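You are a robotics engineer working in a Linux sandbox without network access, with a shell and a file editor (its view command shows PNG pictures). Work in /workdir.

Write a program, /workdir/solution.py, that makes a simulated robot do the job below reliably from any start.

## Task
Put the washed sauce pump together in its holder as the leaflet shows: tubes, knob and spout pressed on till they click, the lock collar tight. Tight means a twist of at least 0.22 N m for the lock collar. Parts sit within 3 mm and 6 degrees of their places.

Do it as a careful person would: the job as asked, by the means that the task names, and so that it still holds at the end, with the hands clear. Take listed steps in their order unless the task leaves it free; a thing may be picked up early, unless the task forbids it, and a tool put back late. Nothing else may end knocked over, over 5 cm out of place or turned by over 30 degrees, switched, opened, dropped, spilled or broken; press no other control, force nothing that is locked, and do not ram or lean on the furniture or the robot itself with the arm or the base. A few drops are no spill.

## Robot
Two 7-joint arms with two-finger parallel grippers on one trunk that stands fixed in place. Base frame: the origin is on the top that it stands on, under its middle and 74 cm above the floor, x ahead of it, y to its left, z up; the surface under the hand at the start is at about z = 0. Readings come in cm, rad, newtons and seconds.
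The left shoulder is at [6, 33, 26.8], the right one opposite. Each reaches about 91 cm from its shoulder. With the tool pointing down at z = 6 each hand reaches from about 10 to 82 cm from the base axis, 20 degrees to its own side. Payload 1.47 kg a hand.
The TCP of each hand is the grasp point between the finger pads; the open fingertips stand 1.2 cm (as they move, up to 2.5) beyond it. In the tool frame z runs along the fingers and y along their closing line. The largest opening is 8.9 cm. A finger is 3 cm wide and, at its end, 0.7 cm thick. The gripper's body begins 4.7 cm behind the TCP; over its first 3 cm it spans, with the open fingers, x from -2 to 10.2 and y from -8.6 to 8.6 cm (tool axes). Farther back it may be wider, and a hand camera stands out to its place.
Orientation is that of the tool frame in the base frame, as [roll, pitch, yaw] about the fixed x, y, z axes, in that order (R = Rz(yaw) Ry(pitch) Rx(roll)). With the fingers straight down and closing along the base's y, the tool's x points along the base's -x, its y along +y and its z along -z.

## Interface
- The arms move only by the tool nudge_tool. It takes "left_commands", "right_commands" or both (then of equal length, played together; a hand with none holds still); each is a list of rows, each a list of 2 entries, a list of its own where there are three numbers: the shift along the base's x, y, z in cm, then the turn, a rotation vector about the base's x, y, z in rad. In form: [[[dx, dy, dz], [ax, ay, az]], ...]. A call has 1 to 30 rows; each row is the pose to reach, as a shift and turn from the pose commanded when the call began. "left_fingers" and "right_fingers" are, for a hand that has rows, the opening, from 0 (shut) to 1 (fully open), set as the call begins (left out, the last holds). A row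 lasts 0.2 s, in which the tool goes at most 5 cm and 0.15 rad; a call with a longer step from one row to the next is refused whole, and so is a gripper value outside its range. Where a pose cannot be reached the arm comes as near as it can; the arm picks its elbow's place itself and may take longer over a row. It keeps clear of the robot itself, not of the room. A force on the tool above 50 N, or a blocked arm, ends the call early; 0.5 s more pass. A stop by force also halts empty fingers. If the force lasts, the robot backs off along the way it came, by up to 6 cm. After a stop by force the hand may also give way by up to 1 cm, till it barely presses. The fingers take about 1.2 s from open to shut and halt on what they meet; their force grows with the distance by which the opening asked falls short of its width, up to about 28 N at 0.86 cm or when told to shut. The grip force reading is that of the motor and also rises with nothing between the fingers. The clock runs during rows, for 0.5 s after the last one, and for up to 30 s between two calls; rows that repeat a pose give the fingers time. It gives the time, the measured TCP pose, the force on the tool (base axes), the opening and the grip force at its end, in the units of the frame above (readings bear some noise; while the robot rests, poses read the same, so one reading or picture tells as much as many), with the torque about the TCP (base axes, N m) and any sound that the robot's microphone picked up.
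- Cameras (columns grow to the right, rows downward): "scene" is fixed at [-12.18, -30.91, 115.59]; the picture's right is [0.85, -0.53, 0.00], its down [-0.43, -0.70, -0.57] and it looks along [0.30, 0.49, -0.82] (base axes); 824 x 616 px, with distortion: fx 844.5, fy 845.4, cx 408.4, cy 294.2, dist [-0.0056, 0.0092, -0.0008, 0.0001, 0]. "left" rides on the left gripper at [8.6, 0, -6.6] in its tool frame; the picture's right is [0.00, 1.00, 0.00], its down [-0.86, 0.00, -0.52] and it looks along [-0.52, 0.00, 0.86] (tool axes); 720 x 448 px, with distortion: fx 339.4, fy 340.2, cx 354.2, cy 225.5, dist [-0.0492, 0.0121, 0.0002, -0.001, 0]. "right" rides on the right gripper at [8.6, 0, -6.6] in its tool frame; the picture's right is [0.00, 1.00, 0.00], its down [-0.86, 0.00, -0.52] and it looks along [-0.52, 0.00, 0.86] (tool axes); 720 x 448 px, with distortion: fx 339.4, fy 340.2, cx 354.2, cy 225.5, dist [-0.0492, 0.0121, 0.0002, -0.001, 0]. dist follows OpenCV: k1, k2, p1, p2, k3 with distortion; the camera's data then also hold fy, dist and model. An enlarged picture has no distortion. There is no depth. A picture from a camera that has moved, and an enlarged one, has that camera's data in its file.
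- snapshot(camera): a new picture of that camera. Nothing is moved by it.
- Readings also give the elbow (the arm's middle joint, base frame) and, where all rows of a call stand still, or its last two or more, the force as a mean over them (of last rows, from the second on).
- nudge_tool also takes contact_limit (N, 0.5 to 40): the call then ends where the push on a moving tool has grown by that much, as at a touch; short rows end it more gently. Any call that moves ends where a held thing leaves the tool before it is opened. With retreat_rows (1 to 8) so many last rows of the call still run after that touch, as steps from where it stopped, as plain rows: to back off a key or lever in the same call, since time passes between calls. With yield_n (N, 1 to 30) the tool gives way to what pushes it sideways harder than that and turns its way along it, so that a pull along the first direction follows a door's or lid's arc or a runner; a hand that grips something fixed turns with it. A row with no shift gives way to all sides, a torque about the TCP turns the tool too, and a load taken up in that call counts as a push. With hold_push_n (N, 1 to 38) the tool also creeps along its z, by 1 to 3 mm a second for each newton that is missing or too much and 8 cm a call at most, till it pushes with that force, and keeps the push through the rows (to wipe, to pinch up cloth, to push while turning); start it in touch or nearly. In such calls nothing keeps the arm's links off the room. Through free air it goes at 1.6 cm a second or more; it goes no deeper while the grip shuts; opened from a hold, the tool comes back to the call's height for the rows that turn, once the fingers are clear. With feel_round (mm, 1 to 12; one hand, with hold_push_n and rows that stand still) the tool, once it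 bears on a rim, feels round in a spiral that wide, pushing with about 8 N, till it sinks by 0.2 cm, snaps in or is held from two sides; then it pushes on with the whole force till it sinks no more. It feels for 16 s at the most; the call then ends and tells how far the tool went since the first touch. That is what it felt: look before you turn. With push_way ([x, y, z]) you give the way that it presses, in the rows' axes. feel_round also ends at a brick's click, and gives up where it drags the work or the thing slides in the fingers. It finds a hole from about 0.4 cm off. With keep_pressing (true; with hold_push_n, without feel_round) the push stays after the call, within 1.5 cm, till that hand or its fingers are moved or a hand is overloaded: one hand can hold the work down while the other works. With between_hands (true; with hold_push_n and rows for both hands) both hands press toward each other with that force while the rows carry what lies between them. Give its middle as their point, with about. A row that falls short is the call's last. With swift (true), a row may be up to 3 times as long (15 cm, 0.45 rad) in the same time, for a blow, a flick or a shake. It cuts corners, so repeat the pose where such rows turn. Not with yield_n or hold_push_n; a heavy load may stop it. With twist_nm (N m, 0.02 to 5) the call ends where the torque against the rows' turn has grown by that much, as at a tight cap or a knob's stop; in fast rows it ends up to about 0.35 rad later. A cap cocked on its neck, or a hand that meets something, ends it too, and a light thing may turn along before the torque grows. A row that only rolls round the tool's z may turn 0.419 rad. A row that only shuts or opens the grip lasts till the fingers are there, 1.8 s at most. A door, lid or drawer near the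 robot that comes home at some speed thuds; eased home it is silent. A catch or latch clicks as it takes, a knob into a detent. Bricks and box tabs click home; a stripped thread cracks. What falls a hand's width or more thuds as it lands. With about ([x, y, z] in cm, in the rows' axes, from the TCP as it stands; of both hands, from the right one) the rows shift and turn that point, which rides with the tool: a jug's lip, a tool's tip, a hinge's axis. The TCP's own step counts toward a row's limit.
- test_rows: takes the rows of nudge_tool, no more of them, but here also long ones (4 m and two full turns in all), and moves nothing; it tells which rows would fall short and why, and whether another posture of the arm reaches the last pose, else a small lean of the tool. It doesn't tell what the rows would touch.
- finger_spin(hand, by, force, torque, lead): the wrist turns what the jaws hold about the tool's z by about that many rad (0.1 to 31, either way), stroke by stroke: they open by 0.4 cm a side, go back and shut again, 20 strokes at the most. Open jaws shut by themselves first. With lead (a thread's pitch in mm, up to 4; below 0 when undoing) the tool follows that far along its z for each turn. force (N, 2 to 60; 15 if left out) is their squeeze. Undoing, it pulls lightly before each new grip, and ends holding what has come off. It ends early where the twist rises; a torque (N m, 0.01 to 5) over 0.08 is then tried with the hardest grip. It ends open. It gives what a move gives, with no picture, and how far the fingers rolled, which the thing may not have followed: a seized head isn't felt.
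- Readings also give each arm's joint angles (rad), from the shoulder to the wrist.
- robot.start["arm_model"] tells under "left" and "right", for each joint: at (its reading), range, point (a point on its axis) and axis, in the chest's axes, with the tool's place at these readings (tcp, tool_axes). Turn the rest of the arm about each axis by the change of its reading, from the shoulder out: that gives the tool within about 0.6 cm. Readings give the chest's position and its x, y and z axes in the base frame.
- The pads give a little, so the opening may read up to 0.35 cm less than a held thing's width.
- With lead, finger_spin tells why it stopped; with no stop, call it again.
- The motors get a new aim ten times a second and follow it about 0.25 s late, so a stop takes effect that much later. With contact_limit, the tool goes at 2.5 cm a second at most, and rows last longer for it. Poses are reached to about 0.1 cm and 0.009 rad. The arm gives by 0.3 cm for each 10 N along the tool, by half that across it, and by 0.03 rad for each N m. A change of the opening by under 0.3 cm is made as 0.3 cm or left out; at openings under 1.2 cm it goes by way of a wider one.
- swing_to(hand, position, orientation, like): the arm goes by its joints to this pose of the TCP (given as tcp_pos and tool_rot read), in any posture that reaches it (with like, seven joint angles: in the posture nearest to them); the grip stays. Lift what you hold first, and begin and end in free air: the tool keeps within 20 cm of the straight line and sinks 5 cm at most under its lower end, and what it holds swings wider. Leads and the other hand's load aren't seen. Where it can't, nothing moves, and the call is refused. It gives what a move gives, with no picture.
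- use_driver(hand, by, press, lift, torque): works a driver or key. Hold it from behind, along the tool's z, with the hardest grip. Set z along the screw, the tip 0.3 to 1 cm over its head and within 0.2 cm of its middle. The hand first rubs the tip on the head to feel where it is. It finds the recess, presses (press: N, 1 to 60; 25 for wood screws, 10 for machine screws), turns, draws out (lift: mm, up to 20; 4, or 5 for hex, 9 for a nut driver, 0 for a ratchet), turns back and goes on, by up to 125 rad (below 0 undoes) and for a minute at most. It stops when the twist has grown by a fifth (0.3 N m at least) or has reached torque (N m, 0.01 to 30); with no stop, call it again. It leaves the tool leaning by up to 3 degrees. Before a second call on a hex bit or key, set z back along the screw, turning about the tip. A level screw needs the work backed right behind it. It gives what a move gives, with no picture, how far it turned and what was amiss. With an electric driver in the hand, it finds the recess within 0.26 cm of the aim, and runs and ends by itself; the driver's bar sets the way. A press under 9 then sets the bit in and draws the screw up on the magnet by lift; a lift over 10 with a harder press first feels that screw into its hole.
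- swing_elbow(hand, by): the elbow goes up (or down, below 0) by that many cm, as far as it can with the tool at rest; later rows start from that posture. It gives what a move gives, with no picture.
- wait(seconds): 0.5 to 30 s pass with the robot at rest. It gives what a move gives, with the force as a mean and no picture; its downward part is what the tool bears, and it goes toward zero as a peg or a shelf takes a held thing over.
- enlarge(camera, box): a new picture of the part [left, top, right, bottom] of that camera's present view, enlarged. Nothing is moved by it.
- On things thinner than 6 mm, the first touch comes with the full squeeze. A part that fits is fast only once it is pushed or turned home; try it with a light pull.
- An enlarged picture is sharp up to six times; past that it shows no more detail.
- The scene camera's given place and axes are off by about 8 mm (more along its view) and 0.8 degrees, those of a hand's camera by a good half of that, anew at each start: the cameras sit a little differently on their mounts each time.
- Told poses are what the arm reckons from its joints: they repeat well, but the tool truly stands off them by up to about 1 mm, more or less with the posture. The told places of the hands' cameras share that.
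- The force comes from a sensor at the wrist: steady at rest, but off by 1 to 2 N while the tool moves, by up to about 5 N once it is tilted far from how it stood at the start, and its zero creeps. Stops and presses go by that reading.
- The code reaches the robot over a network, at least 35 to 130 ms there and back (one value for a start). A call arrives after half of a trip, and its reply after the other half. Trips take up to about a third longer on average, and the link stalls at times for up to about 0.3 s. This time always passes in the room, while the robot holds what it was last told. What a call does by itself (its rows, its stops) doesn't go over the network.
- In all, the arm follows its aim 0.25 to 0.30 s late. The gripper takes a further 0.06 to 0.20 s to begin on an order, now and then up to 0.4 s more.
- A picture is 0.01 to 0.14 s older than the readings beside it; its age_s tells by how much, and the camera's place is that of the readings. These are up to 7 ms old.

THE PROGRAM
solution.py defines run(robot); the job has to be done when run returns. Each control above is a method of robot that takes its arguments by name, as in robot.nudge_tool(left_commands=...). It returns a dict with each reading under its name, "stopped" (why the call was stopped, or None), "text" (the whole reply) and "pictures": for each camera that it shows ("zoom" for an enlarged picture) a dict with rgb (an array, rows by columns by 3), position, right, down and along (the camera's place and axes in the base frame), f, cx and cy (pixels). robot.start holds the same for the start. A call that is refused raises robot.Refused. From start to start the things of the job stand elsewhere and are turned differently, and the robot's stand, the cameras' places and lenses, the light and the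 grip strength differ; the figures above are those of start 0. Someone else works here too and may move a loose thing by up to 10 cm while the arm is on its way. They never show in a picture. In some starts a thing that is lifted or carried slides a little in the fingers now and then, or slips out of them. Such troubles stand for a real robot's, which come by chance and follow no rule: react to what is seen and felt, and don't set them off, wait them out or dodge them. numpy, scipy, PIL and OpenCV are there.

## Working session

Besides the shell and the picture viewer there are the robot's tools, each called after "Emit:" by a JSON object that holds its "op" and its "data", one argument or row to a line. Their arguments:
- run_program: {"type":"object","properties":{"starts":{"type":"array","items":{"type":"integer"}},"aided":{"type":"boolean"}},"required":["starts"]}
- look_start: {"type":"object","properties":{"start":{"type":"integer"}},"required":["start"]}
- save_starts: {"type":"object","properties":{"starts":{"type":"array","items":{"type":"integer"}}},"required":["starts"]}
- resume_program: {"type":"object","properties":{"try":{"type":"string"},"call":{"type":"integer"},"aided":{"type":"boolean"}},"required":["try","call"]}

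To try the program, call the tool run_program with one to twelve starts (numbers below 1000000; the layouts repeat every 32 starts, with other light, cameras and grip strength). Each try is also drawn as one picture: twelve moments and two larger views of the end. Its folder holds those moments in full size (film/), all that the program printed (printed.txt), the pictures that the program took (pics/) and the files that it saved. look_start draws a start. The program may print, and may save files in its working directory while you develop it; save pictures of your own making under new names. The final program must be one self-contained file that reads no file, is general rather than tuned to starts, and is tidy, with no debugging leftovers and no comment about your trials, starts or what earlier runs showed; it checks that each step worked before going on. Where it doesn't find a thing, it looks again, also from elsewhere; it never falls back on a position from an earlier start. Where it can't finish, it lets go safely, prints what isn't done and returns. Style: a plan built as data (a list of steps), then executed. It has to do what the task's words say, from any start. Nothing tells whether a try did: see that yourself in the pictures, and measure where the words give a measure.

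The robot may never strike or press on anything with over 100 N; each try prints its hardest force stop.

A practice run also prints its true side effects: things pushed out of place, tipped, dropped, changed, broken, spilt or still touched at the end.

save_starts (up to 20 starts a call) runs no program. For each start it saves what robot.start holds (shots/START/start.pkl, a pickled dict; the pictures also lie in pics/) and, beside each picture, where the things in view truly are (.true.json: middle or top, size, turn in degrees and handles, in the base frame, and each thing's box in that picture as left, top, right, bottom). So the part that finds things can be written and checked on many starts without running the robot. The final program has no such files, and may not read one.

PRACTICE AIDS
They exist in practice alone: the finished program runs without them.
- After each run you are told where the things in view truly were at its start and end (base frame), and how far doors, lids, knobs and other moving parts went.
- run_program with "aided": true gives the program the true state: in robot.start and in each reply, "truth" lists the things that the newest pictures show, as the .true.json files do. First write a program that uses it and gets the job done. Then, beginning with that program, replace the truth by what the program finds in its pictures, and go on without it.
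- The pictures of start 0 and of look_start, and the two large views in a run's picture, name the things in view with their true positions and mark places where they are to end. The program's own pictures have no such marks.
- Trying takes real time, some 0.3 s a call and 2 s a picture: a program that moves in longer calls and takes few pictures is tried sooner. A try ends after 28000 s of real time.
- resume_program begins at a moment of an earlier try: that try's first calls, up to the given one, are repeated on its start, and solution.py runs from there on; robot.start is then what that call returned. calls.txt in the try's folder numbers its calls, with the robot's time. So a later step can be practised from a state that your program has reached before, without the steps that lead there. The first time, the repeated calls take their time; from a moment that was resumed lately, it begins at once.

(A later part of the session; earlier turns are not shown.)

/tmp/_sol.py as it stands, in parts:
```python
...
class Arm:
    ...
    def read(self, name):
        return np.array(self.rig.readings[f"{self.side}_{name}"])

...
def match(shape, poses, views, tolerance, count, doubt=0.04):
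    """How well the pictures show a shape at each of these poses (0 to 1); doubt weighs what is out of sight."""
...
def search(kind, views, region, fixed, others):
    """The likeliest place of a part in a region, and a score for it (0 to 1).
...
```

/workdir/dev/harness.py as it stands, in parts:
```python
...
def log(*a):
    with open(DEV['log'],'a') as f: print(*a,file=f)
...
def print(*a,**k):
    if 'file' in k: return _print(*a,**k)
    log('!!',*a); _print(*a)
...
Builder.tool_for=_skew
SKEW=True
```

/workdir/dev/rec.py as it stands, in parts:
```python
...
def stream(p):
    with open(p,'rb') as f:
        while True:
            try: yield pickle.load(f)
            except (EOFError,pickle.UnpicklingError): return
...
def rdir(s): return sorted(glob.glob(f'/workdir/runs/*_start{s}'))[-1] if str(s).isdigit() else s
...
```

```bash
cd /workdir; cat src/g_*.py src/h_*.py
```

```text
# ---------------------------------------------------------------- building

PARKING = pose((12, -66, 38), downward(0.0))        # where the right hand goes to be out of the way
PARKED = np.array([-2.6, 0, 1.1, 1.7, 0, 1.44, -1.4])       # its posture from there on, with the shoulder turned away
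WORK_YAW = -np.pi / 2       # parts are built in with the hand's camera on this side of the station
TRIES = 8
# What is added to the aim (x, y in the station's frame) at each try to set a part on.
NUDGES = ((0, 0), (0, 0), (0, 0.1), (0, 0), (0, -0.1), (0.1, 0), (0, 0), (-0.1, 0), (0, 0.2), (0, 0), (0, -0.2), (0, 0.1))
# How far each guide may stand aside at its lower end, and how far it may lean.
PLAY = {"foot": (0.2, 0.004), "barrel": (0.15, 0.02), "tube": (0.15, 0.02), "plunger": (0.15, 0.04)}
HARDEST = 47.0              # N: the hardest press
FLANGED = ("barrel", "tube")        # the parts that the fingertips press by a flange
STIFFNESS = 17.0            # N for each cm that the hand is told to go into what it presses on
GIVE = 0.015                # cm that the hand gives way for each N that pushes it sideways
ASKEW = 0.055               # so far the spout may point aside
STROKE = 0.9                # the hand turns the collar from so far on one side of WORK_YAW to the other
LAST_STROKE = 0.3           # the same for the strokes that tighten it
# N m: the twist at which the collar begins to seat, the least that is accepted, and the one aimed at.
SNUG, ENOUGH, TIGHT = 0.11, 0.27, 0.33


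@dataclass(frozen=True)
class Step:
    """A step of the job.  Heights are those of the part over its seat."""
    part: str
    action: str             # the method of Builder that does it
    onto: tuple = ()        # what guides the part on its way down, each with the height at which they meet
    home: float = 0.0       # below this height it is on, and may be let go or pressed or screwed home
    peek: tuple = (0, 0, 0)     # how far aside (in tool axes) it is held while its place is looked at
    firm: float = 9.0       # N: so hard it may be pushed on a rim to slide in
    rests_on: str = ""      # a hidden part that it must be felt to come down on

    def __str__(self):
        return f"{self.action.replace('_', ' ')} ({self.part})"

    @property
    def clear(self):
        """The height from which the part is lowered."""
        return self.onto[0][1] + 3


class Builder:
    """Carries out the steps of the plan."""

    def __init__(self, robot):
        self.rig = Rig(robot)
        self.arm, self.scene = self.rig.left, Scene(self.rig)
        self.handler = Handler(self.scene)
        self.done, self.misses = set(), Counter()
        self.free = np.zeros(3)     # the force reading with nothing touched
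        self.free_twist = 0.0       # the same for the torque about the upright
        self.trim = np.zeros(3)     # what is added to the aim while a part is lowered

    def has_done(self, step):
        return step in self.done and (step.part in self.scene.built or not step.onto)

    def carry_out(self, step):
        """Tries a step; False if it has not worked."""
        self.done.discard(step)
        try:
            self.handler.empty_hand()
            getattr(self, step.action)(step)
            self.done.add(step)
        except Trouble as trouble:
            print(f"{step}: {trouble}")
        return step in self.done

    def withdraw(self):
        """Lets go of anything that is still held, and lifts the hand clear."""
        arm = self.arm
        for action in (self.handler.empty_hand, self.put_down_here, lambda: arm.fingers(arm.width + 0.8),
                       lambda: arm.rise(GATE - arm.tool[2, 3])):
            try:
                action()
            except Trouble as trouble:
                print(f"withdraw: {trouble}")

    def put_down_here(self):
        if self.arm.load and not self.arm.load_gone:
            self.arm.sink(shifted(self.arm.aim, -(self.arm.held.points(0.5)[:, 2].min() + 0.5) * UP), 0.3, 3)
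            self.handler.let_go(0.8)
        self.arm.load = None

    # -- getting ready

    def survey(self, _):
        """Parks the right hand, and finds the holder, the rack, the leaflet and the parts."""
        scene, right = self.scene, self.rig.right
        found = scene.find_station()
        if right.tool[1, 3] > PARKING[1, 3] + 2:
            if right.go(PARKING, Relief([Thing("leaflet", pose((50, y, 0))) for y in (-50, -10, 30, 70)]), floor=28):
                right.swing_to(PARKED)
        if not found:
            self.arm.go(turned(shifted(self.arm.aim, 2 * UP), 0.5 * UP, self.arm.aim[:3, 3]), Relief([]), floor=GATE)
            raise Trouble("the holder was not seen")
        views = scene.tour(SURVEY)
        if len(views) < 4 or not scene.calibrate(views):
            raise Trouble("the holder does not fit the pictures")
        scene.take_stock(views)

    def clear_foot(self, _):
        """Moves away what lies on the foot or stands too near it."""
        scene = self.scene
        for name in WANTED:
            for _ in range(TRIES):
                self.handler.locate(name)
                if not scene.crowds_the_foot(scene.parts[name]):
                    break
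                self.handler.move_aside(name)
            else:
                raise Trouble(f"the {kind_of(name)} could not be moved away")

    def lay_ready(self, step):
        self.handler.make_handy(step.part)

    # -- bringing a part to its place

    def height(self, step):
        return self.arm.held.T[2, 3] - self.scene.seat(step.part)[2, 3]

    def tool_for(self, step, height):
        """The tool pose at which the part in the hand stands upright so far over its seat."""
        seat, load = shifted(self.scene.seat(step.part), height * UP), self.arm.load
        if load.kind not in KEYED:
            seat[:3, :3] = self.scene.foot.T[:3, :3] @ spin(azimuth(downward(WORK_YAW) @ load.T[:3, 0]))
        return seat @ inverse(load.T)

    def aside(self, name, z):
        """How far from its place a guide stands at a height over the table."""
        if name == "foot":
            return np.zeros(3)
        part = self.scene.parts[name]
        along = min(z - part.T[2, 3], part.shape.solids[-1].high[2])
        return (part.T[:3, 3] + along * part.T[:3, 2] - self.scene.seat(name)[:3, 3]) * [1, 1, 0]

    def way(self, step, height):
        """The tool pose at which the part in the hand is in line with its guides, so far over its seat."""
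        scene, tool = self.scene, self.tool_for(step, height)
        (first, _), (last, mouth) = step.onto[0], step.onto[-1]
        a, b = (self.aside(name, scene.seat(step.part)[2, 3] + height) for name in (first, last))
        share = ramp(height - mouth, 0.3, 1.5)
        if first != last:
            p, q = (scene.seat(name)[:3, 3] * [1, 1, 0] for name in (first, last))
            tool = turned(tool, np.cross(q - p, b - a) / ((q - p) @ (q - p) + 0.01), share * p + (1 - share) * q)
        return shifted(tool, share * a + (1 - share) * b + self.trim)

    def measure_guide(self, name, view):
        """Fits the foot or a part that is built in to a picture."""
        scene, (shift, tilt) = self.scene, PLAY[name]
        thing = scene.foot if name == "foot" else scene.parts[name]
        seen, others = Thing(thing.kind, thing.T), [*scene.things(without=thing), self.arm.held]
        if fit(seen, [view], [shift, shift, 0.01, tilt, tilt, 0.01], shift + 8 * tilt, others, pivot=thing.T[:3, 3]) > 0.3:
            thing.T = pose(seen.T[:3, 3] * [1, 1, 0], spin(azimuth(seen.T[:3, 0]))) if name == "foot" else seen.T

    def line_up(self, step):
        """Brings the part over its place by a picture of both."""
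        arm, scene = self.arm, self.scene
        over = self.tool_for(step, step.clear)
        peek = over @ pose(step.peek)
        if np.linalg.norm((arm.aim - over)[:2, 3]) < 1 and np.linalg.norm(turn_between(arm.aim, over)) < 0.2:
            arm.travel(arm.line(arm.aim, shifted(arm.aim, (peek - arm.aim)[2, 3] * UP), peek))
        elif not arm.go(peek, Relief(scene.things()), [over, self.tool_for(step, 0)]):
            raise Trouble("the arm found no way to the pump")
        rims = [scene.seat(step.part if name == "foot" else name)[:3, 3] * [1, 1, 0] + 2 * circle(2, 1)
                + (scene.seat(step.part)[2, 3] + mouth - 1.5) * UP for name, mouth in step.onto]
        view = scene.picture(arm.held.points(1.0), *rims)
        if not (scene.measure_load(view, [0.05, 0.03, 0.4, 0.005, 0.02, 0.02])
                or scene.measure_load(view, [0.5, 0.05, 0.8, 0.01, 0.15, 0.1])):
            raise Trouble(f"the {arm.load.kind} does not sit in the fingers as it should")
        for name, _ in step.onto:
            self.measure_guide(name, view)
        start = self.way(step, step.clear - 0.2)
        arm.travel(arm.line(arm.aim, shifted(start, (arm.aim - start)[2, 3] * UP), start))
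        self.free = arm.read("force")

    def clicked(self):
        """Whether a snap was heard since the part was taken."""
        return any("snap" in sound for sound in self.rig.heard)

    def push(self, limit, depth, stride):
        """Presses straight down bit by bit, giving way to sideways forces, up to a force or a depth or a snap."""
        arm, hold = self.arm, self.arm.tool[:3, 3]
        for _ in range(int((limit / STIFFNESS + depth) / stride) + 4):
            force = arm.read("force") - self.free
            if force[2] > limit or arm.tool[2, 3] < hold[2] - depth or self.clicked():
                break
            hold += GIVE * force * [1, 1, 0]
            aside = (0.6 * (hold - arm.tool[:3, 3]) + GIVE * force) * [1, 1, 0]
            if arm.run([shifted(arm.aim, aside - stride * UP)] * 3):
                break

    def relax(self):
        """Takes the push off without moving what is held."""
        self.arm.move(shifted(self.arm.aim, (self.arm.tool - self.arm.aim)[:3, 3] + 0.03 * UP))

    def lower(self, step, end):
        """Lowers the part along its way to the height end or to where it rests; False if it stands on a rim."""
        arm = self.arm
        nudge, stops = self.trim.copy(), [mouth + over for _, mouth in step.onto for over in (1.9, 1.1, 0.45)] + [end]
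        for _ in range(len(stops) + 8):
            stop = next((stop for stop in stops if stop < self.height(step) - 0.25), end)
            if not arm.run([self.way(step, height) for height in steps(self.height(step), stop, 0.25)[1:]], contact_limit=3):
                if stop == end:
                    return True
                self.trim += ((arm.aim @ arm.load.T - arm.held.T)[:3, 3] + nudge - self.trim) * [0.6, 0.6, 0]
                continue
            touch = arm.tool[:3, 3]
            if self.height(step) > step.home:
                self.push(step.firm, 0.25, 0.12)
            if self.height(step) <= step.home:
                return True
            given = (arm.tool[:3, 3] - touch) * [1, 1, 0]
            nudge, self.trim = nudge + given, self.trim + given
            if arm.tool[2, 3] > touch[2] - 0.15 or np.linalg.norm(nudge) > 0.45:
                break
        return False

    def set_on(self, step, end=-0.8):
        """Takes the part and brings it down onto its place, unless it is there already."""
        arm, scene = self.arm, self.scene
        if step.part in scene.built:
            return None
        self.handler.make_handy(step.part)
        if not self.handler.take(step.part, True):
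            self.handler.move_aside(step.part)
            raise Trouble("the arm found no way to the part")
        self.rig.heard.clear()
        try:
            for _ in range(3):
                self.trim = scene.foot.T[:3, :2] @ NUDGES[self.misses[step] % len(NUDGES)]
                self.line_up(step)
                if self.lower(step, end):
                    return None
                self.misses[step] += 1
            raise Trouble("it would not go on")
        except Trouble:
            if np.linalg.norm((arm.held.T - scene.seat(step.part))[:2, 3]) > 1:
                raise
            if not arm.load_gone:
                self.lift_off(step)
                raise
        self.leave(step)
        return self.check(step, step.home)

    def lift_off(self, step):
        self.arm.rise(step.clear - step.peek[2] - self.height(step))

    def let_go(self, step, gap):
        """Opens the fingers, and notes the part as standing on its place."""
        if self.arm.load:
            place, seat = self.arm.held.T[:2, 3], self.scene.seat(step.part)
            if step.action != "drop_in":
                seat[:2, 3] = place
            self.handler.let_go(gap)
            self.scene.parts[step.part].T = seat
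            self.scene.built.add(step.part)

    def leave(self, step):
        """Lets go of the part on its place, and lifts the hand over the pump."""
        self.let_go(step, 0.6)
        top = max(self.scene.parts[name].points(0.5)[:, 2].max() for name in self.scene.built)
        self.arm.rise(max(top, 6) + 4 - self.arm.aim[2, 3])

    def seen(self, step, high=0.0):
        """Whether pictures show a part on its place, or no more than `high` over it; notes how it sits."""
        arm, scene, part = self.arm, self.scene, self.scene.parts[step.part]
        place = part.T
        for turn, slack in ((STROKE, 0.15), (-2 * STROKE, 0.3), (0, 0.5)):
            view = scene.picture(part.points(1.0))
            for height in np.arange(0, high + 0.1, 0.4):
                part.T = shifted(place, height * UP)
                fit_swivelled(part, [view], slack * np.array([1, 1, 0.13, 0.07, 0.07, 0.2]), slack + 0.05,
                              scene.things(without=part))
                score, sight = scene.shown(part, [view])
                part.T = shifted(part.T, -height * UP) if score > 0.4 else place
                if score > 0.4 or sight < 0.18:
                    return True
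            arm.travel(arm.line(arm.aim, turned(shifted(arm.aim, 1.5 * UP), turn * UP, arm.aim[:3, 3])))
        return False

    def check(self, step, high=0.0):
        if not self.seen(step, high):
            self.scene.lose(step.part)
            raise Trouble("it is not seen on its place")

    # -- the ways to build a part in

    def drop_in(self, step):
        """Holds the part into its place as far as the fingers allow, and lets it go."""
        self.set_on(step, end=step.home - 0.1)
        self.leave(step)
        self.check(step)

    def slide_on(self, step):
        """Slides the part down its guides till it rests."""
        self.set_on(step)
        if self.arm.load and self.height(step) < -0.55 and step.rests_on:
            self.lift_off(step)
            self.scene.lose(step.rests_on)
            raise Trouble(f"the {step.rests_on} was not felt under it")
        if self.arm.load and self.height(step) > 0.15:
            self.push(8, self.height(step), 0.15)
            self.relax()
        self.leave(step)
        self.check(step)

    def press_on(self, step):
        """Presses a part home till it clicks: in the grip as hard as that holds, and else from on top."""
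        self.set_on(step)
        if self.arm.load:
            self.push(HARDEST if step.part in FLANGED else 12, 2.0, 0.2)
            self.relax()
        self.leave(step)
        if not self.clicked():
            self.press_from_above(step)
        if not self.clicked():
            self.check(step, step.home)
            raise Trouble("it did not click")
        self.seen(step)

    def press_from_above(self, step):
        """Presses on a part's top with the fingertips."""
        arm, part, opening = self.arm, self.scene.parts[step.part], 2.6 * (step.part == "barrel")
        top = pose(apply(part.T, part.shape.solids[0].high[2] * UP[None])[0] + tip(opening) * UP,
                   self.scene.foot.T[:3, :3] @ downward(WORK_YAW))
        over = shifted(top, (step.home + 0.6) * UP)
        arm.fingers(opening)
        arm.travel(arm.line(arm.aim, shifted(top, (arm.aim - top)[2, 3] * UP), over))
        arm.settle(over)
        self.free = arm.read("force")
        arm.sink(shifted(arm.aim, -(step.home + 1.1) * UP), 0.2, 3)
        self.push(HARDEST, 2.0, 0.2)
        self.relax()
        self.leave(step)
        arm.fingers(5)

    def swivel(self, step):
        """Turns a part that is built in about its own axis, until it points as the leaflet shows."""
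        arm, part, seat = self.arm, self.scene.parts[step.part], self.scene.seat(step.part)
        (width, (grasp,), _), = grasp_tables(part.kind, True)
        if not self.seen(step):
            raise Trouble("it is not seen on its place")
        askew = wrap(azimuth(part.T[:3, 0]) - azimuth(seat[:3, 0]))
        if abs(askew) > ASKEW:
            grip = turned(seat @ grasp, askew * UP, seat[:3, 3])
            arm.fingers(width + 1.2)
            arm.travel(arm.line(arm.aim, shifted(grip, (arm.aim - grip)[2, 3] * UP)))
            if not arm.sink(grip, 0.4, 4):
                arm.fingers(width - SQUEEZE)
                arm.run([turned(grip, turn * UP, seat[:3, 3]) for turn in steps(0, -askew, 0.03)[1:]], twist_nm=0.2)
                arm.fingers(width + 1.2)
            self.leave(step)
            raise Trouble(f"it pointed {np.degrees(abs(askew)):.0f} degrees aside")

    def screw_on(self, step):
        """Sets the collar on the thread and turns it, stroke by stroke, until it is tight."""
        arm = self.arm
        self.set_on(step)
        if arm.load:
            self.push(2.0, 0.3, 0.1)
            self.turn(apply(arm.tool, arm.load.T[None, :3, 3] * [1, 0, 1])[0], STROKE, 0.05)
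            self.let_go(step, 0.4)
        else:
            arm.fingers(FITTING["collar"][0] + 1.6)
        tight = self.wind(step)
        self.leave(step)
        if not tight:
            self.check(step, step.home)
            raise Trouble("it did not get tight")

    def wind(self, step):
        """Turns the collar in long strokes while it runs freely, then in short ones; whether it has got tight."""
        arm, width, seat = self.arm, FITTING["collar"][0], self.scene.seat(step.part)[:3, 3]
        snug, twists = False, []
        for _ in range(28):
            grip = pose(seat + 2.9 * UP, self.scene.foot.T[:3, :3] @ downward(WORK_YAW + (LAST_STROKE if snug else STROKE)))
            arm.travel(arm.line(arm.aim, shifted(grip, (arm.aim - grip)[2, 3] * UP), grip))
            self.free_twist = arm.read("wrist_torque")[2]
            arm.fingers(width - SQUEEZE)
            if abs(arm.width - width) > 0.4:
                arm.fingers(width + 0.8)
                return False
            if snug:
                twists.append(self.tighten(seat))
                snug = twists[-1] > SNUG + 0.03
            else:
                snug = self.turn(seat, 2 * STROKE, 0.12) or self.twist > SNUG
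            arm.fingers(width + 0.8)
            if max(twists, default=0) > TIGHT or sum(twist > ENOUGH for twist in twists) > 1:
                return True
        return False

    @property
    def twist(self):
        return self.arm.read("wrist_torque")[2] - self.free_twist

    def turn(self, axis, angle, drop):
        """Turns the hand clockwise about the upright through a point; gives the reason if it was stopped."""
        arm = self.arm
        return arm.run([shifted(turned(arm.aim, -part * angle * UP, axis), -part * drop * UP)
                        for part in steps(0, 1, 0.061 / angle)[1:]], twist_nm=SNUG + 0.02)

    def tighten(self, axis):
        """Turns the hand on in small steps until the collar is tight; gives the greatest twist."""
        arm, greatest = self.arm, 0.0
        for _ in range(round(2 * LAST_STROKE / 0.025)):
            stopped = arm.run([turned(arm.aim, -part * 0.025 * UP, axis) for part in (0.5, 1)])
            greatest = max(greatest, self.twist)
            if stopped or greatest > TIGHT:
                break
        return greatest


# ---------------------------------------------------------------- the job

PLAN = [
    Step("the table", "survey"),
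    Step("the foot", "clear_foot"),
    Step("ball 1", "drop_in", onto=(("foot", 1.45),), home=1.5),
    Step("ball 2", "drop_in", onto=(("foot", 1.45),), home=1.5),
    *(Step(name, "lay_ready") for name in ("cover", "barrel", "plunger", "spring", "tube", "collar", "ring 1", "ring 2",
                                           "knob", "spout")),
    Step("barrel", "press_on", onto=(("foot", 1.5),), home=1.2, peek=(-1.5, 0, 0)),
    Step("tube", "press_on", onto=(("foot", 1.5),), home=1.2, peek=(0, 3, 0)),
    Step("spring", "drop_in", onto=(("barrel", 8.4),), home=5.5, firm=2.0),
    Step("plunger", "slide_on", onto=(("barrel", 3.9),), home=2.0, firm=5.0, rests_on="spring"),
    Step("cover", "slide_on", onto=(("tube", 4.1), ("barrel", 2.0)), home=1.0, peek=(-5, 0, -3)),
    Step("collar", "screw_on", onto=(("plunger", 5.9), ("barrel", 1.1)), home=0.8, peek=(-1, 0, -1)),
    Step("ring 1", "slide_on", onto=(("plunger", 5.6),), home=2.0),
    Step("ring 2", "slide_on", onto=(("plunger", 4.4),), home=2.0),
    Step("knob", "press_on", onto=(("plunger", 1.15),), home=0.7),
    Step("spout", "press_on", onto=(("tube", 1.35),), home=0.8, peek=(0, 3.5, 0)),
    Step("spout", "swivel"),
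]


def run(robot):
    builder, troubles = Builder(robot), Counter()
    while (left := [step for step in PLAN if not builder.has_done(step)]) and troubles[left[0]] < TRIES:
        troubles[left[0]] += not builder.carry_out(left[0])
    builder.withdraw()
    print("not done: " + ", ".join(map(str, left)) if left else "the pump is put together")
```

```bash
cd /workdir; sed -i 's/^SKEW=True/SKEW=False/' dev/harness.py; cat dev/drops.py; cat dev/sum.py; cat dev/fin.py; cat dev/rec.py; ls runs | tail -30
```

```text
"""drops.py A B [kind]: a part falls somewhere near the holder; can the planner make it handy?"""
__m=__name__; __name__="x"; exec(open("/workdir/dev/topdown.py").read()); __name__=__m
import os
COM={'spout':(1.0,0,1.8),'plunger':(0,0,3.8),'knob':(0,0,1.9),'tube':(0,0,5.4),'collar':(0,0,0.95)}
def settle(kind,xy,relief,rng):
    sh=SHAPES[kind]; com=np.array(COM.get(kind,sh.middle),float); pts=scatter(sh.skin(0.3),160)-com
    T=pose((*xy,0),Rotation.random(random_state=rng.integers(1<<30)).as_matrix()); h=-relief.gap(apply(T,pts),0.1); still=0
    for it in range(400):
        s=0.25 if still<3 else 0.08
        tw=rng.normal(size=(60,6))*s*np.r_[0.6,0.6,0,[1.5/sh.reach]*3]*rng.uniform(0.1,1,(60,1))
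        C=pose(T[:3,3]+tw[:,:3],rotation(tw[:,3:])@T[:3,:3]); H=-relief.gap(apply(C,pts),0.1)
        cost=H+0.05*np.linalg.norm(tw[:,:2],axis=1); k=cost.argmin()
        if cost[k]<h-1e-3: T,h,still=C[k],H[k],0
        else:
            still+=1
            if still>8: break
    return shifted(T,h*UP)@pose(-com)
def dropped(seed,only=None):
    rng=np.random.default_rng(seed); B=scene_for(128+seed%32); sc=B.scene; names=list(SEATS)
    name=only or names[rng.integers(12)]; k=names.index(name) if rng.random()<0.6 else min(2,names.index(name))
    for n in names[:k]: sc.parts[n]=Thing(kind_of(n),sc.seat(n)); sc.built.add(n)
    if k>2:
        for n in names[k:]:
            if not is_upright(sc.parts[n]): del sc.parts[n]
    sc.parts.pop(name,None)
    relief=Relief(sc.things()+sc.bases())
    while True:
        xy=sc.station.T[:2,3]+rng.normal((0,4),(7,11))
        T=settle(kind_of(name),xy,relief,rng); p=Thing(kind_of(name),T)
        if p.points(0.3)[:,2].min()<2.6 and p.middle[0]>3 and np.abs(local(sc.station.T,p.middle))[1]<35: break
    if name=='cover' and lean(T)>1.6: p.T=T@turned(pose(),[np.pi,0,0],p.shape.middle)
    sc.parts[name]=p; return B,name
def cached(seed,only=None):
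    f=f'/workdir/dev/found/drop{seed}{only or ""}.pkl'
    if not os.path.exists(f):
        B,name=dropped(seed,only); pickle.dump((name,B.scene.built,{n:(p.kind,p.T) for n,p in B.scene.parts.items()}),open(f,'wb'))
    name,built,parts=pickle.load(open(f,'rb')); B=scene_for(128+seed%32); B.scene.built=built; B.scene.parts={n:Thing(*p) for n,p in parts.items()}; return B,name
def recover(B,name):
    sc,H=B.scene,B.handler; out=[]
    def take(name,fitting):
        part=sc.parts[name]
        for c,g in itertools.islice(H.grasps(part,False,sc.things(without=part)),40):
            pl=next(H.good_places(part,g),None)
            if pl is not None:
                out.append(f"{name} {np.degrees(lean(part.T)):.0f}>{np.degrees(lean(pl)):.0f} c{c:.1f} w{g.width}"); part.T=pl; return True
        out.append(f'({name} none)'); return False
    H.take=take; H.set_down=lambda:None; H.locate=lambda n:None
    if hasattr(H,'shove'):
        def shove(n):
            r=next(H.shoves(sc.parts[n]),None); out.append(f'SHOVE {n} '+(f'c{r[0]:.1f}' if r else 'none'))
            if r: raise StopIteration
            return False
        H.shove=shove
    try: H.make_handy(name)
    except Trouble as e: out.append(f'**{e}**')
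    except StopIteration: pass
    return out
if __name__=='__main__':
    bad=[]; t0=time.time()
    for s in (range(*map(int,sys.argv[1].split('-'))) if '-' in sys.argv[1] else map(int,sys.argv[1].split(','))):
        B,name=cached(s,*sys.argv[2:]); p=B.scene.parts[name]; T=p.T; at=local(B.scene.station.T,p.middle); keep={n:q.T for n,q in B.scene.parts.items()}
        out=recover(B,name)
        if ',' in sys.argv[1] or '**' in ''.join(out) or 'SHOVE' in ''.join(out):
            print(s,f'{time.time()-t0:.0f}s',name,at,f'{np.degrees(lean(T)):.0f}','built',len(B.scene.built),' | '.join(out)[:200],flush=True); bad.append(s)
    print(len(bad),'bad',bad,f'{time.time()-t0:.0f}s')
"""summary of runs: python dev/sum.py START..."""
import sys,re,glob
for s in sys.argv[1:]:
    d=sorted(glob.glob(f'/workdir/runs/*_start{s}'))[-1]; L=open(d+'/log.txt').read().splitlines()
    print('#####',s,d.split('/')[-1]); step=''; out=[]
    for l in L:
        if l.startswith('=='): step=l.split(' call')[0][3:]; n=l.split('call ')[1].split()[0]
        m=re.match(r'(\d+) ',l)
        if m: n=m.group(1)
        if l.startswith(('!!','CRASH','END')) or 'REFUSED' in l: out.append(f'[{n}] {l[:150]}')
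        elif l.startswith('  LOWER') and 'False' in l: out.append(f'[{n}] {l.strip()}')
        elif 'passed its limit' in l or 'blocked' in l: out.append(f'[{n}] {step}: '+re.sub(r'.* w [\d.]+ ','',l)[:90])
        elif "'heard'" in l and 'snap' not in l: out.append(f'[{n}] {step}: '+l[l.index('{'):][:90])
        elif "'heard'" in l: out.append(f"[{n}] {step} snap F "+' '.join(l.split(' F ')[1].split()[:3]))
    print('\n'.join(out)); print('moves:',sum('APPROACH' in l and 'False' in l for l in L),'searches:',sum('SEARCH' in l for l in L),'last',L[-2][:20])
"""last true poses of the parts at the pump, relative to their places: python dev/fin.py START..."""
import sys; sys.path.insert(0,'/workdir/dev')
from rec import *
for s in sys.argv[1:]:
    last={}; foot=None
    for n,r in enumerate(stream(rdir(s)+'/replies.pkl')):
        T=(r if n==0 else r[1]); T=T.get('truth') if isinstance(T,dict) else None
        for t in T or []:
            if t['name']=='valve foot' and foot is None: foot=np.array([round(t['centre'][0]),round(t['centre'][1]*2)/2,0])
        for t in T or []:
            if foot is not None and np.linalg.norm((t['centre']-foot)[:2])<8 and t['centre'][2]>2:
                k=t['name'].split()[-1]; k+=str(int(t['centre'][2]>14.3)) if k=='ring' else str(int(t['centre'][1]<foot[1])) if k=='ball' else ''
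                last[k]=(n,np.array(t['centre'])-foot,t['yaw'],t['tilt'])
    print('#',s,' | '.join(f"{k}@{n} {c[0]:.1f},{c[1]:.1f},{c[2]:.1f} t{t}"+(f' y{y:.0f}' if k in('cover','spout','foot') else '') for k,(n,c,y,t) in last.items() if 'ball' not in k))
import pickle,cv2,glob,numpy as np
def stream(p):
    with open(p,'rb') as f:
        while True:
            try: yield pickle.load(f)
            except (EOFError,pickle.UnpicklingError): return
def unpack(r):
    if isinstance(r,dict) and r.get('pictures'): r=dict(r); r['pictures']={n:{**p,'rgb':cv2.imdecode(p['rgb'],1)} for n,p in r['pictures'].items()}
    return r
def rdir(s): return sorted(glob.glob(f'/workdir/runs/*_start{s}'))[-1] if str(s).isdigit() else s
class Replay:
    class Refused(Exception): pass
    def __init__(s,d): s.it=stream(d+'/replies.pkl'); s.start=unpack(next(s.it))
    def __getattr__(s,name):
        def f(**k):
            n,r=next(s.it); assert n==name,(n,name)
            if isinstance(r,str): raise s.Refused(r)
            return unpack(r)
        return f
class Run:
    """Recorded run: at(n) gives (Builder with state at picture call n, view, truth)."""
    def __init__(s,start,S):
        s.d=rdir(start); s.R=list(stream(s.d+'/replies.pkl')); s.states={x['n']:x for x in stream(s.d+'/states.pkl')}; s.S=S
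    def at(s,n):
        S=s.S; st=s.states[n]
        class Rb: start=unpack(s.R[0])
        B=S.Builder(Rb); sc=B.scene
        for k in (*range(1,12),n-1):
            if isinstance(s.R[k][1],dict): B.rig.readings.update({a:b for a,b in s.R[k][1].items() if a!='pictures'})
        sc.station,sc.foot=S.Thing('station',st['station']),S.Thing('foot',st['foot']); sc.leaflets=[S.Thing('leaflet',T) for T in st['leaflets']]
        sc.parts={k:S.Thing(*p) for k,p in st['parts'].items()}; sc.built=set(st['built']); sc.mount_error[:]=st['mount_error']
        B.arm.load=st['load'] and S.Thing(*st['load']); B.arm.aim=st['aim']
        r=unpack(s.R[n][1]); return B,sc.view(list(r['pictures'].values())[0]),r.get('truth')
017_start150
017_start151
017_start152
017_start153
017_start154
017_start155
017_start156
017_start157
017_start158
017_start159
018_start160
018_start161
018_start162
018_start163
019_start164
019_start165
019_start166
020_start167
020_start168
020_start169
020_start170
021_start169
022_start171
022_start172
022_start173
022_start175
023_start174
023_start176
023_start177
023_start178
```

```bash
cd /workdir; for s in 160 161 162 163 164 165 166 167 168 169 170 171 172 173 174 175 176 177 178; do d=$(ls -d runs/*_start$s | tail -1); echo "## $d"; grep -n "left the fingers\|not where it was" $d/log.txt | cut -c1-120; done; python dev/sum.py 174
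```

```text
## runs/018_start160
61:!! lay_ready barrel: the barrel is not where it was
## runs/018_start161
## runs/018_start162
## runs/018_start163
## runs/019_start164
594:!! drop_in spring: the spring is not where it was
## runs/019_start165
## runs/019_start166
405:!! lay_ready plunger: the plunger left the fingers
## runs/020_start167
124:!! lay_ready cover: the cover left the fingers
348:!! press_on tube: the tube left the fingers
474:!! slide_on plunger: the plunger left the fingers
782:!! slide_on ring 2: the ring left the fingers
## runs/020_start168
66:!! clear_foot the foot: the cover left the fingers
292:!! press_on barrel: the barrel left the fingers
## runs/021_start169
## runs/020_start170
138:!! lay_ready barrel: the barrel is not where it was
189:!! lay_ready barrel: the barrel is not where it was
234:!! lay_ready barrel: the barrel is not where it was
285:!! lay_ready barrel: the barrel is not where it was
330:!! lay_ready barrel: the barrel is not where it was
381:!! lay_ready barrel: the barrel is not where it was
426:!! lay_ready barrel: the barrel is not where it was
932:!! slide_on cover: the cover left the fingers
## runs/022_start171
## runs/022_start172
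125:!! lay_ready cover: the cover left the fingers
213:!! lay_ready plunger: the plunger left the fingers
## runs/022_start173
250:!! lay_ready barrel: the barrel is not where it was
## runs/023_start174
272:!! press on (barrel): the barrel left the fingers
334:!! press on (barrel): the barrel left the fingers
595:!! press on (barrel): the barrel is not where it was
747:!! press on (barrel): the barrel is not where it was
841:!! press on (barrel): the barrel is not where it was
## runs/022_start175
## runs/023_start176
## runs/023_start177
## runs/023_start178
##### 174 023_start174
[238] !! press on (barrel): the barrel left the fingers
[240] press_on barrel: {'heard': 'thud, thud'}
[313] !! press on (barrel): the barrel left the fingers
[315] press_on barrel: {'heard': 'thud, thud, thud, thud'}
[429] !! press on (barrel): the barrel was not found
[541] !! press on (barrel): the barrel was not found
[658] !! press on (barrel): the barrel is not where it was
[727] !! press on (barrel): the fingers did not shut on the barrel
[847] !! press on (barrel): the barrel is not where it was
[967] !! press on (barrel): the barrel is not where it was
[969] !! not done: press on (barrel), press on (tube), drop in (spring), slide on (plunger), slide on (cover), screw on (collar), slide on (ring 1), slide o
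[969] END cpu 164
moves: 10 searches: 32 last !! not done: press o
```

```bash
cd /workdir; grep -n "" runs/023_start174/log.txt | sed -n '1,2000p' | awk -F: '{ $1=""; print }' | grep -E "^ ?(22[5-9]|23[0-9]|24[0-2]|30[0-9]|31[0-6]) " | cut -c1-220
```

```text
 225 t317 nul 2  p 39.79 66.08 14.48 r 3.138 0.504 -0.075 F 0.2 0.7 -0.9 M -0.07 0.09 0.05 w 5.32  
 226 t318 nul 1 fingers=0.63 p 39.82 66.12 14.52 r 3.138 0.504 -0.074 F 0.2 0.5 -0.7 M -0.06 0.07 0.04 w 5.6  
 228 t323 nul 18  p 16.67 65.82 16.96 r -3.136 0.002 1.574 F -0.2 -0.4 -0.5 M 0.06 -0.04 0.0 w 5.6  
 230 enlarge camera=left box=[209, 123, 472, 287]
 231 t327 nul 2 limit=4 p 16.63 65.8 12.92 r -3.135 0.002 1.573 F -0.3 -0.2 -0.5 M 0.03 -0.04 0.02 w 5.6  
 232 t329 nul 7 limit=4 p 16.69 65.77 10.45 r -3.135 0.002 1.573 F -0.7 0.2 -0.5 M -0.02 -0.11 0.01 w 5.6  
 233 t330 nul 1 fingers=0.29 p 16.67 65.76 10.44 r -3.135 0.002 1.573 F -0.3 -0.1 -0.8 M 0.01 -0.04 0.01 w 3.51  
 235 enlarge camera=left box=[126, 153, 537, 409]
 236 t332 nul 1  p 16.64 65.75 12.97 r -3.135 0.002 1.573 F -0.2 0.0 -1.6 M 0.01 -0.05 0.0 w 3.51  
 238 t338 nul 27  p 30.47 37.71 17.12 r -3.136 0.0 -1.285 F -0.6 0.2 -0.8 M -0.03 -0.1 0.0 w 2.6 row 24  the held thing left the tool 
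 239 t339 nul 1  p 30.39 37.69 20.06 r -3.135 0.0 -1.285 F -0.5 0.1 -1.1 M -0.01 -0.07 0.0 w 2.6  
 240 t340 nul 3  p 30.43 37.69 29.47 r -3.135 0.0 -1.285 F -0.2 0.0 -1.1 M 0.01 -0.05 0.0 w 2.6  {'heard'  'thud, thud'}
 241 t342 nul 1 fingers=1.0 p 30.44 37.68 29.47 r -3.136 0.0 -1.284 F -0.4 0.1 -0.6 M 0.0 -0.07 0.0 w 8.88  
 242 test left left hand would fall short  row 14, 15, 16, 17 (row 14  joint 7 at its end (1 is at the shoulder); short by 0.2 cm and 0.611 rad; another posture of the arm reaches the last pose)
 300 t410 nul 15  p 32.98 49.39 31.03 r -3.141 -0.002 1.574 F -0.5 -0.4 -0.7 M 0.06 -0.07 0.01 w 8.88  
 302 snapshot camera=left
 303 t422 nul 1 fingers=0.63 p 33.0 49.39 31.03 r -3.141 -0.002 1.571 F -0.7 0.0 -0.7 M 0.0 -0.1 0.0 w 5.6  
 305 t426 nul 16  p 31.11 52.79 10.05 r 3.14 0.47 0.118 F -0.4 0.1 -0.6 M -0.02 -0.04 0.02 w 5.6  
 307 enlarge camera=left box=[152, 77, 513, 301]
 308 t430 nul 2 limit=4 p 29.31 52.57 6.47 r 3.14 0.47 0.12 F -0.4 0.3 -0.2 M -0.03 -0.03 0.02 w 5.6  
 309 t432 nul 7 limit=4 p 29.33 52.62 3.93 r 3.14 0.47 0.12 F -0.7 0.3 -0.6 M -0.05 -0.05 0.03 w 5.6  
 310 t433 nul 1 fingers=0.29 p 29.32 52.61 3.94 r 3.14 0.47 0.12 F -1.3 0.1 0.0 M -0.06 -0.09 0.04 w 3.56  
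 311 t434 nul 1  p 29.24 52.58 6.46 r 3.14 0.47 0.118 F -0.3 0.3 -1.8 M -0.03 -0.02 0.03 w 3.56  
 313 t438 nul 27  p 22.32 59.25 8.37 r -2.536 -0.263 1.341 F 1.3 0.7 -0.2 M -0.06 0.18 0.12 w 2.6 row 15  the held thing left the tool 
 314 t439 nul 1  p 22.32 59.22 11.38 r -2.538 -0.262 1.338 F 1.4 0.7 0.0 M -0.07 0.17 0.13 w 2.6  
 315 t441 nul 6  p 22.32 59.24 29.54 r -2.539 -0.262 1.339 F 1.0 1.1 -0.3 M -0.11 0.14 0.15 w 2.6  {'heard'  'thud, thud, thud, thud'}
 316 t443 nul 1 fingers=1.0 p 22.33 59.25 29.5 r -2.536 -0.262 1.339 F 1.3 0.8 -0.4 M -0.06 0.19 0.13 w 8.88  
```

```bash
cd /workdir; cat > dev/slips.py <<'EOF'
"""where slipped parts ended: python dev/slips.py START..."""
import sys,re; sys.path.insert(0,'/workdir/dev')
from rec import *
np.set_printoptions(precision=1,suppress=True)
for s in sys.argv[1:]:
    R=list(stream(rdir(s)+'/replies.pkl')); L=open(rdir(s)+'/log.txt').read().splitlines(); n=0
    for l in L:
        m=re.match(r'(\d+) ',l)
        if m: n=int(m.group(1)); last=l
        m=re.search(r'the (\w+) left the fingers',l)
        if m:
            kind=m.group(1); p=R[n][1]['left_tcp_pos']; 
            prev=next(R[k][1] for k in range(n-1,0,-1) if isinstance(R[k][1],dict) and 'left_tcp_pos' in R[k][1])
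            seen={}
            for k in range(n+1,min(n+75,len(R))):
                T=R[k][1].get('truth') if isinstance(R[k][1],dict) else None
                for t in T or []:
                    if kind in t['name']: seen.setdefault(tuple(np.round(t['centre']).astype(int).tolist()),(k,t['tilt']))
            print(s,n,kind,'from',np.array(prev['left_tcp_pos']),'slip at',np.array(p),f"dt {R[n][1]['t']-prev['t']:.1f}",'->',list(seen.items())[:4])
EOF
python dev/slips.py 166 167 168 170 172 174 2>&1 | cut -c1-260; grep -l "left the fingers" runs/*/log.txt runs/*/printed.txt | head -30
```

```text
166 451 plunger from [17.7 34.9 11.2] slip at [26.4 32.4 14.8] dt 2.2 -> [((28, 31, 3), (452, 66))]
167 123 cover from [41.3 -1.7  3.4] slip at [41.2 -1.7  5.8] dt 0.9 -> [((42, -1, 1), (124, 11)), ((42, -1, 4), (183, 12)), ((39, 2, 29), (186, 22)), ((12, -6, 29), (187, 23))]
167 337 tube from [44.4 17.3 13.8] slip at [41.  11.4 15. ] dt 2.2 -> [((44, 14, 7), (338, 0)), ((44, 14, 9), (399, 0)), ((44, 14, 34), (402, 0)), ((27, -2, 34), (403, 0))]
167 464 plunger from [14.2  8.7 12.2] slip at [14.2  8.6 12.3] dt 1.3 -> [((14, 8, 5), (465, 0)), ((14, 8, 8), (535, 0)), ((30, 3, 21), (537, 1))]
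167 761 ring from [ 30.9 -32.9   5.3] slip at [ 32.8 -16.9  13.3] dt 2.2 -> [((30, 3, 6), (762, 0)), ((36, -22, 1), (762, 180)), ((30, 3, 14), (762, 0)), ((36, -22, 3), (823, 180))]
168 82 cover from [39.4 18.3  5.9] slip at [39.5 18.3  5.9] dt 1.2 -> [((36, 18, 1), (83, 17))]
168 286 barrel from [28.9 12.7 12.9] slip at [28.9 12.7 12.9] dt 0.9 -> [((29, 13, 5), (287, 0)), ((29, 13, 7), (360, 1))]
170 1013 cover from [37.  35.7  4.9] slip at [37.1 35.6  5. ] dt 0.9 -> [((35, 36, 0), (1014, 0)), ((35, 36, 3), (1078, 0)), ((30, 7, 21), (1080, 0)), ((30, 2, 18), (1083, 0))]
172 120 cover from [13.   8.2  4.9] slip at [15.4  7.2 15.8] dt 5.6 -> [((15, 7, 0), (121, 0))]
172 215 plunger from [20.1 19.3  6.1] slip at [25.1  5.9  9.5] dt 3.2 -> [((18, 10, 1), (216, 91))]
174 238 barrel from [16.6 65.8 13. ] slip at [30.5 37.7 17.1] dt 5.7 -> [((29, 53, 3), (239, 87)), ((29, 52, 3), (310, 87)), ((29, 52, 5), (311, 87))]
174 313 barrel from [29.2 52.6  6.5] slip at [22.3 59.2  8.4] dt 4.1 -> [((-1, 64, 2), (314, 87)), ((-61, 80, -71), (315, 101)), ((-62, 81, -72), (316, 87))]
runs/019_start166/log.txt
runs/020_start167/log.txt
runs/020_start168/log.txt
runs/020_start169/log.txt
runs/020_start170/log.txt
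runs/022_start172/log.txt
runs/023_start174/log.txt
runs/012_start0/printed.txt
runs/013_start32/printed.txt
runs/019_start166/printed.txt
runs/020_start167/printed.txt
runs/020_start168/printed.txt
runs/020_start169/printed.txt
runs/020_start170/printed.txt
runs/022_start172/printed.txt
runs/023_start174/printed.txt
```

```bash
cd /workdir; cat dev/edit.py; for d in runs/02[0-3]_start*; do echo -n "$d swings: "; grep -c " swl " $d/log.txt | tr '\n' ' '; grep " swl " $d/log.txt | awk '{for(i=1;i<=NF;i++) if($i=="w" && $(i+1)<5.7 && $(i+1)!=0) printf "%s ", $(i+1)}'; echo; done; grep -B4 -A2 " swl " runs/023_start176/log.txt | cut -c1-170 | head -40
```

```text
class F:
    def __init__(s,p): s.p='/workdir/src/'+p; s.s=open(s.p).read()
    def rep(s,a,b):
        assert s.s.count(a)==1,(a,s.s.count(a)); s.s=s.s.replace(a,b); s.save()
    def between(s,a,b,new):
        assert s.s.count(a)==1,(a,s.s.count(a))
        i=s.s.index(a); j=len(s.s) if b is None else s.s.index(b,i+1); s.s=s.s[:i]+new+s.s[j:]; s.save()
    def save(s): open(s.p,'w').write(s.s)
runs/020_start167 swings: 19 5.59 5.59 5.59 5.59 5.59 3.51 1.59 
runs/020_start168 swings: 15 5.56 3.64 4.48 
runs/020_start169 swings: 54 2.48 4.55 5.36 4.48 3.04 1.01 5.6 
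runs/020_start170 swings: 47 5.64 5.64 5.64 5.64 5.64 5.64 5.64 5.64 5.64 5.64 5.64 5.64 5.56 5.56 5.56 5.56 5.56 5.56 5.56 3.48 5.64 5.64 5.64 5.64 5.64 5.64 5.64 
runs/021_start169 swings: 0 
runs/022_start171 swings: 8 1.28 1.28 4.77 4.77 5.57 3.47 4.48 2.56 
runs/022_start172 swings: 26 3.27 3.6 
runs/022_start173 swings: 12 3.32 1.28 5.64 
runs/022_start175 swings: 34 4.12 4.79 3.61 5.6 
runs/023_start174 swings: 37 3.12 
runs/023_start176 swings: 2 5.41 4.49 
runs/023_start177 swings: 12 3.0 3.32 3.13 4.64 5.56 3.59 4.47 2.48 3.76 
runs/023_start178 swings: 4 1.28 2.12 3.6 
148 t212 nul 2  p 17.2 4.07 14.49 r 3.137 0.063 0.942 F 0.1 0.0 0.0 M -0.01 0.01 0.0 w 5.12  
149 t214 nul 1 fingers=0.61 p 17.21 4.06 14.48 r 3.137 0.063 0.942 F 0.0 0.2 0.1 M -0.03 0.01 0.0 w 5.41  
150 test left left hand would fall short: row 14, 15, 16 (row 14: joint 2, 7 at its end (1 is at the shoulder); short by 0.6 cm and 1.257 rad; another posture of the arm 
152 t216 nul 7  p 17.23 4.05 29.97 r -3.142 -0.002 0.944 F 0.2 -0.1 0.0 M 0.0 0.03 0.0 w 5.41  
153 t220 swl 0  p 16.61 1.5 30.01 r 3.14 0.0 -2.286 F 0.1 -0.4 -0.1 M 0.04 0.03 0.01 w 5.41  
155 t223 nul 9  p 16.6 1.5 9.74 r 2.85 0.453 -2.349 F 0.2 0.2 -0.5 M 0.0 0.03 0.02 w 5.41  
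  APPROACH barrel False w 3.6 open 5.4 tilt 31
--
  shown tube 0.57 sight 0.64 views 1
== drop_in spring call 281 cpu 52
282 t392 nul 1 fingers=0.51 p 29.96 -1.39 18.58 r 3.133 0.002 -1.573 F 0.0 0.0 -0.1 M -0.02 -0.01 0.0 w 4.49  
284 t394 nul 6  p 29.93 -1.41 30.03 r -3.134 -0.002 -1.573 F 0.0 0.1 -0.2 M -0.02 0.01 0.01 w 4.49  
285 t398 swl 0  p 40.17 36.04 30.02 r 3.14 0.0 1.573 F -0.1 0.1 -0.1 M -0.02 -0.02 0.01 w 4.49  
287 t400 nul 8  p 40.17 36.03 12.16 r 3.142 0.0 1.569 F 0.0 0.1 -0.1 M -0.03 0.0 0.0 w 4.49  
  APPROACH spring True w 2.5 open 4.5 tilt 0
```

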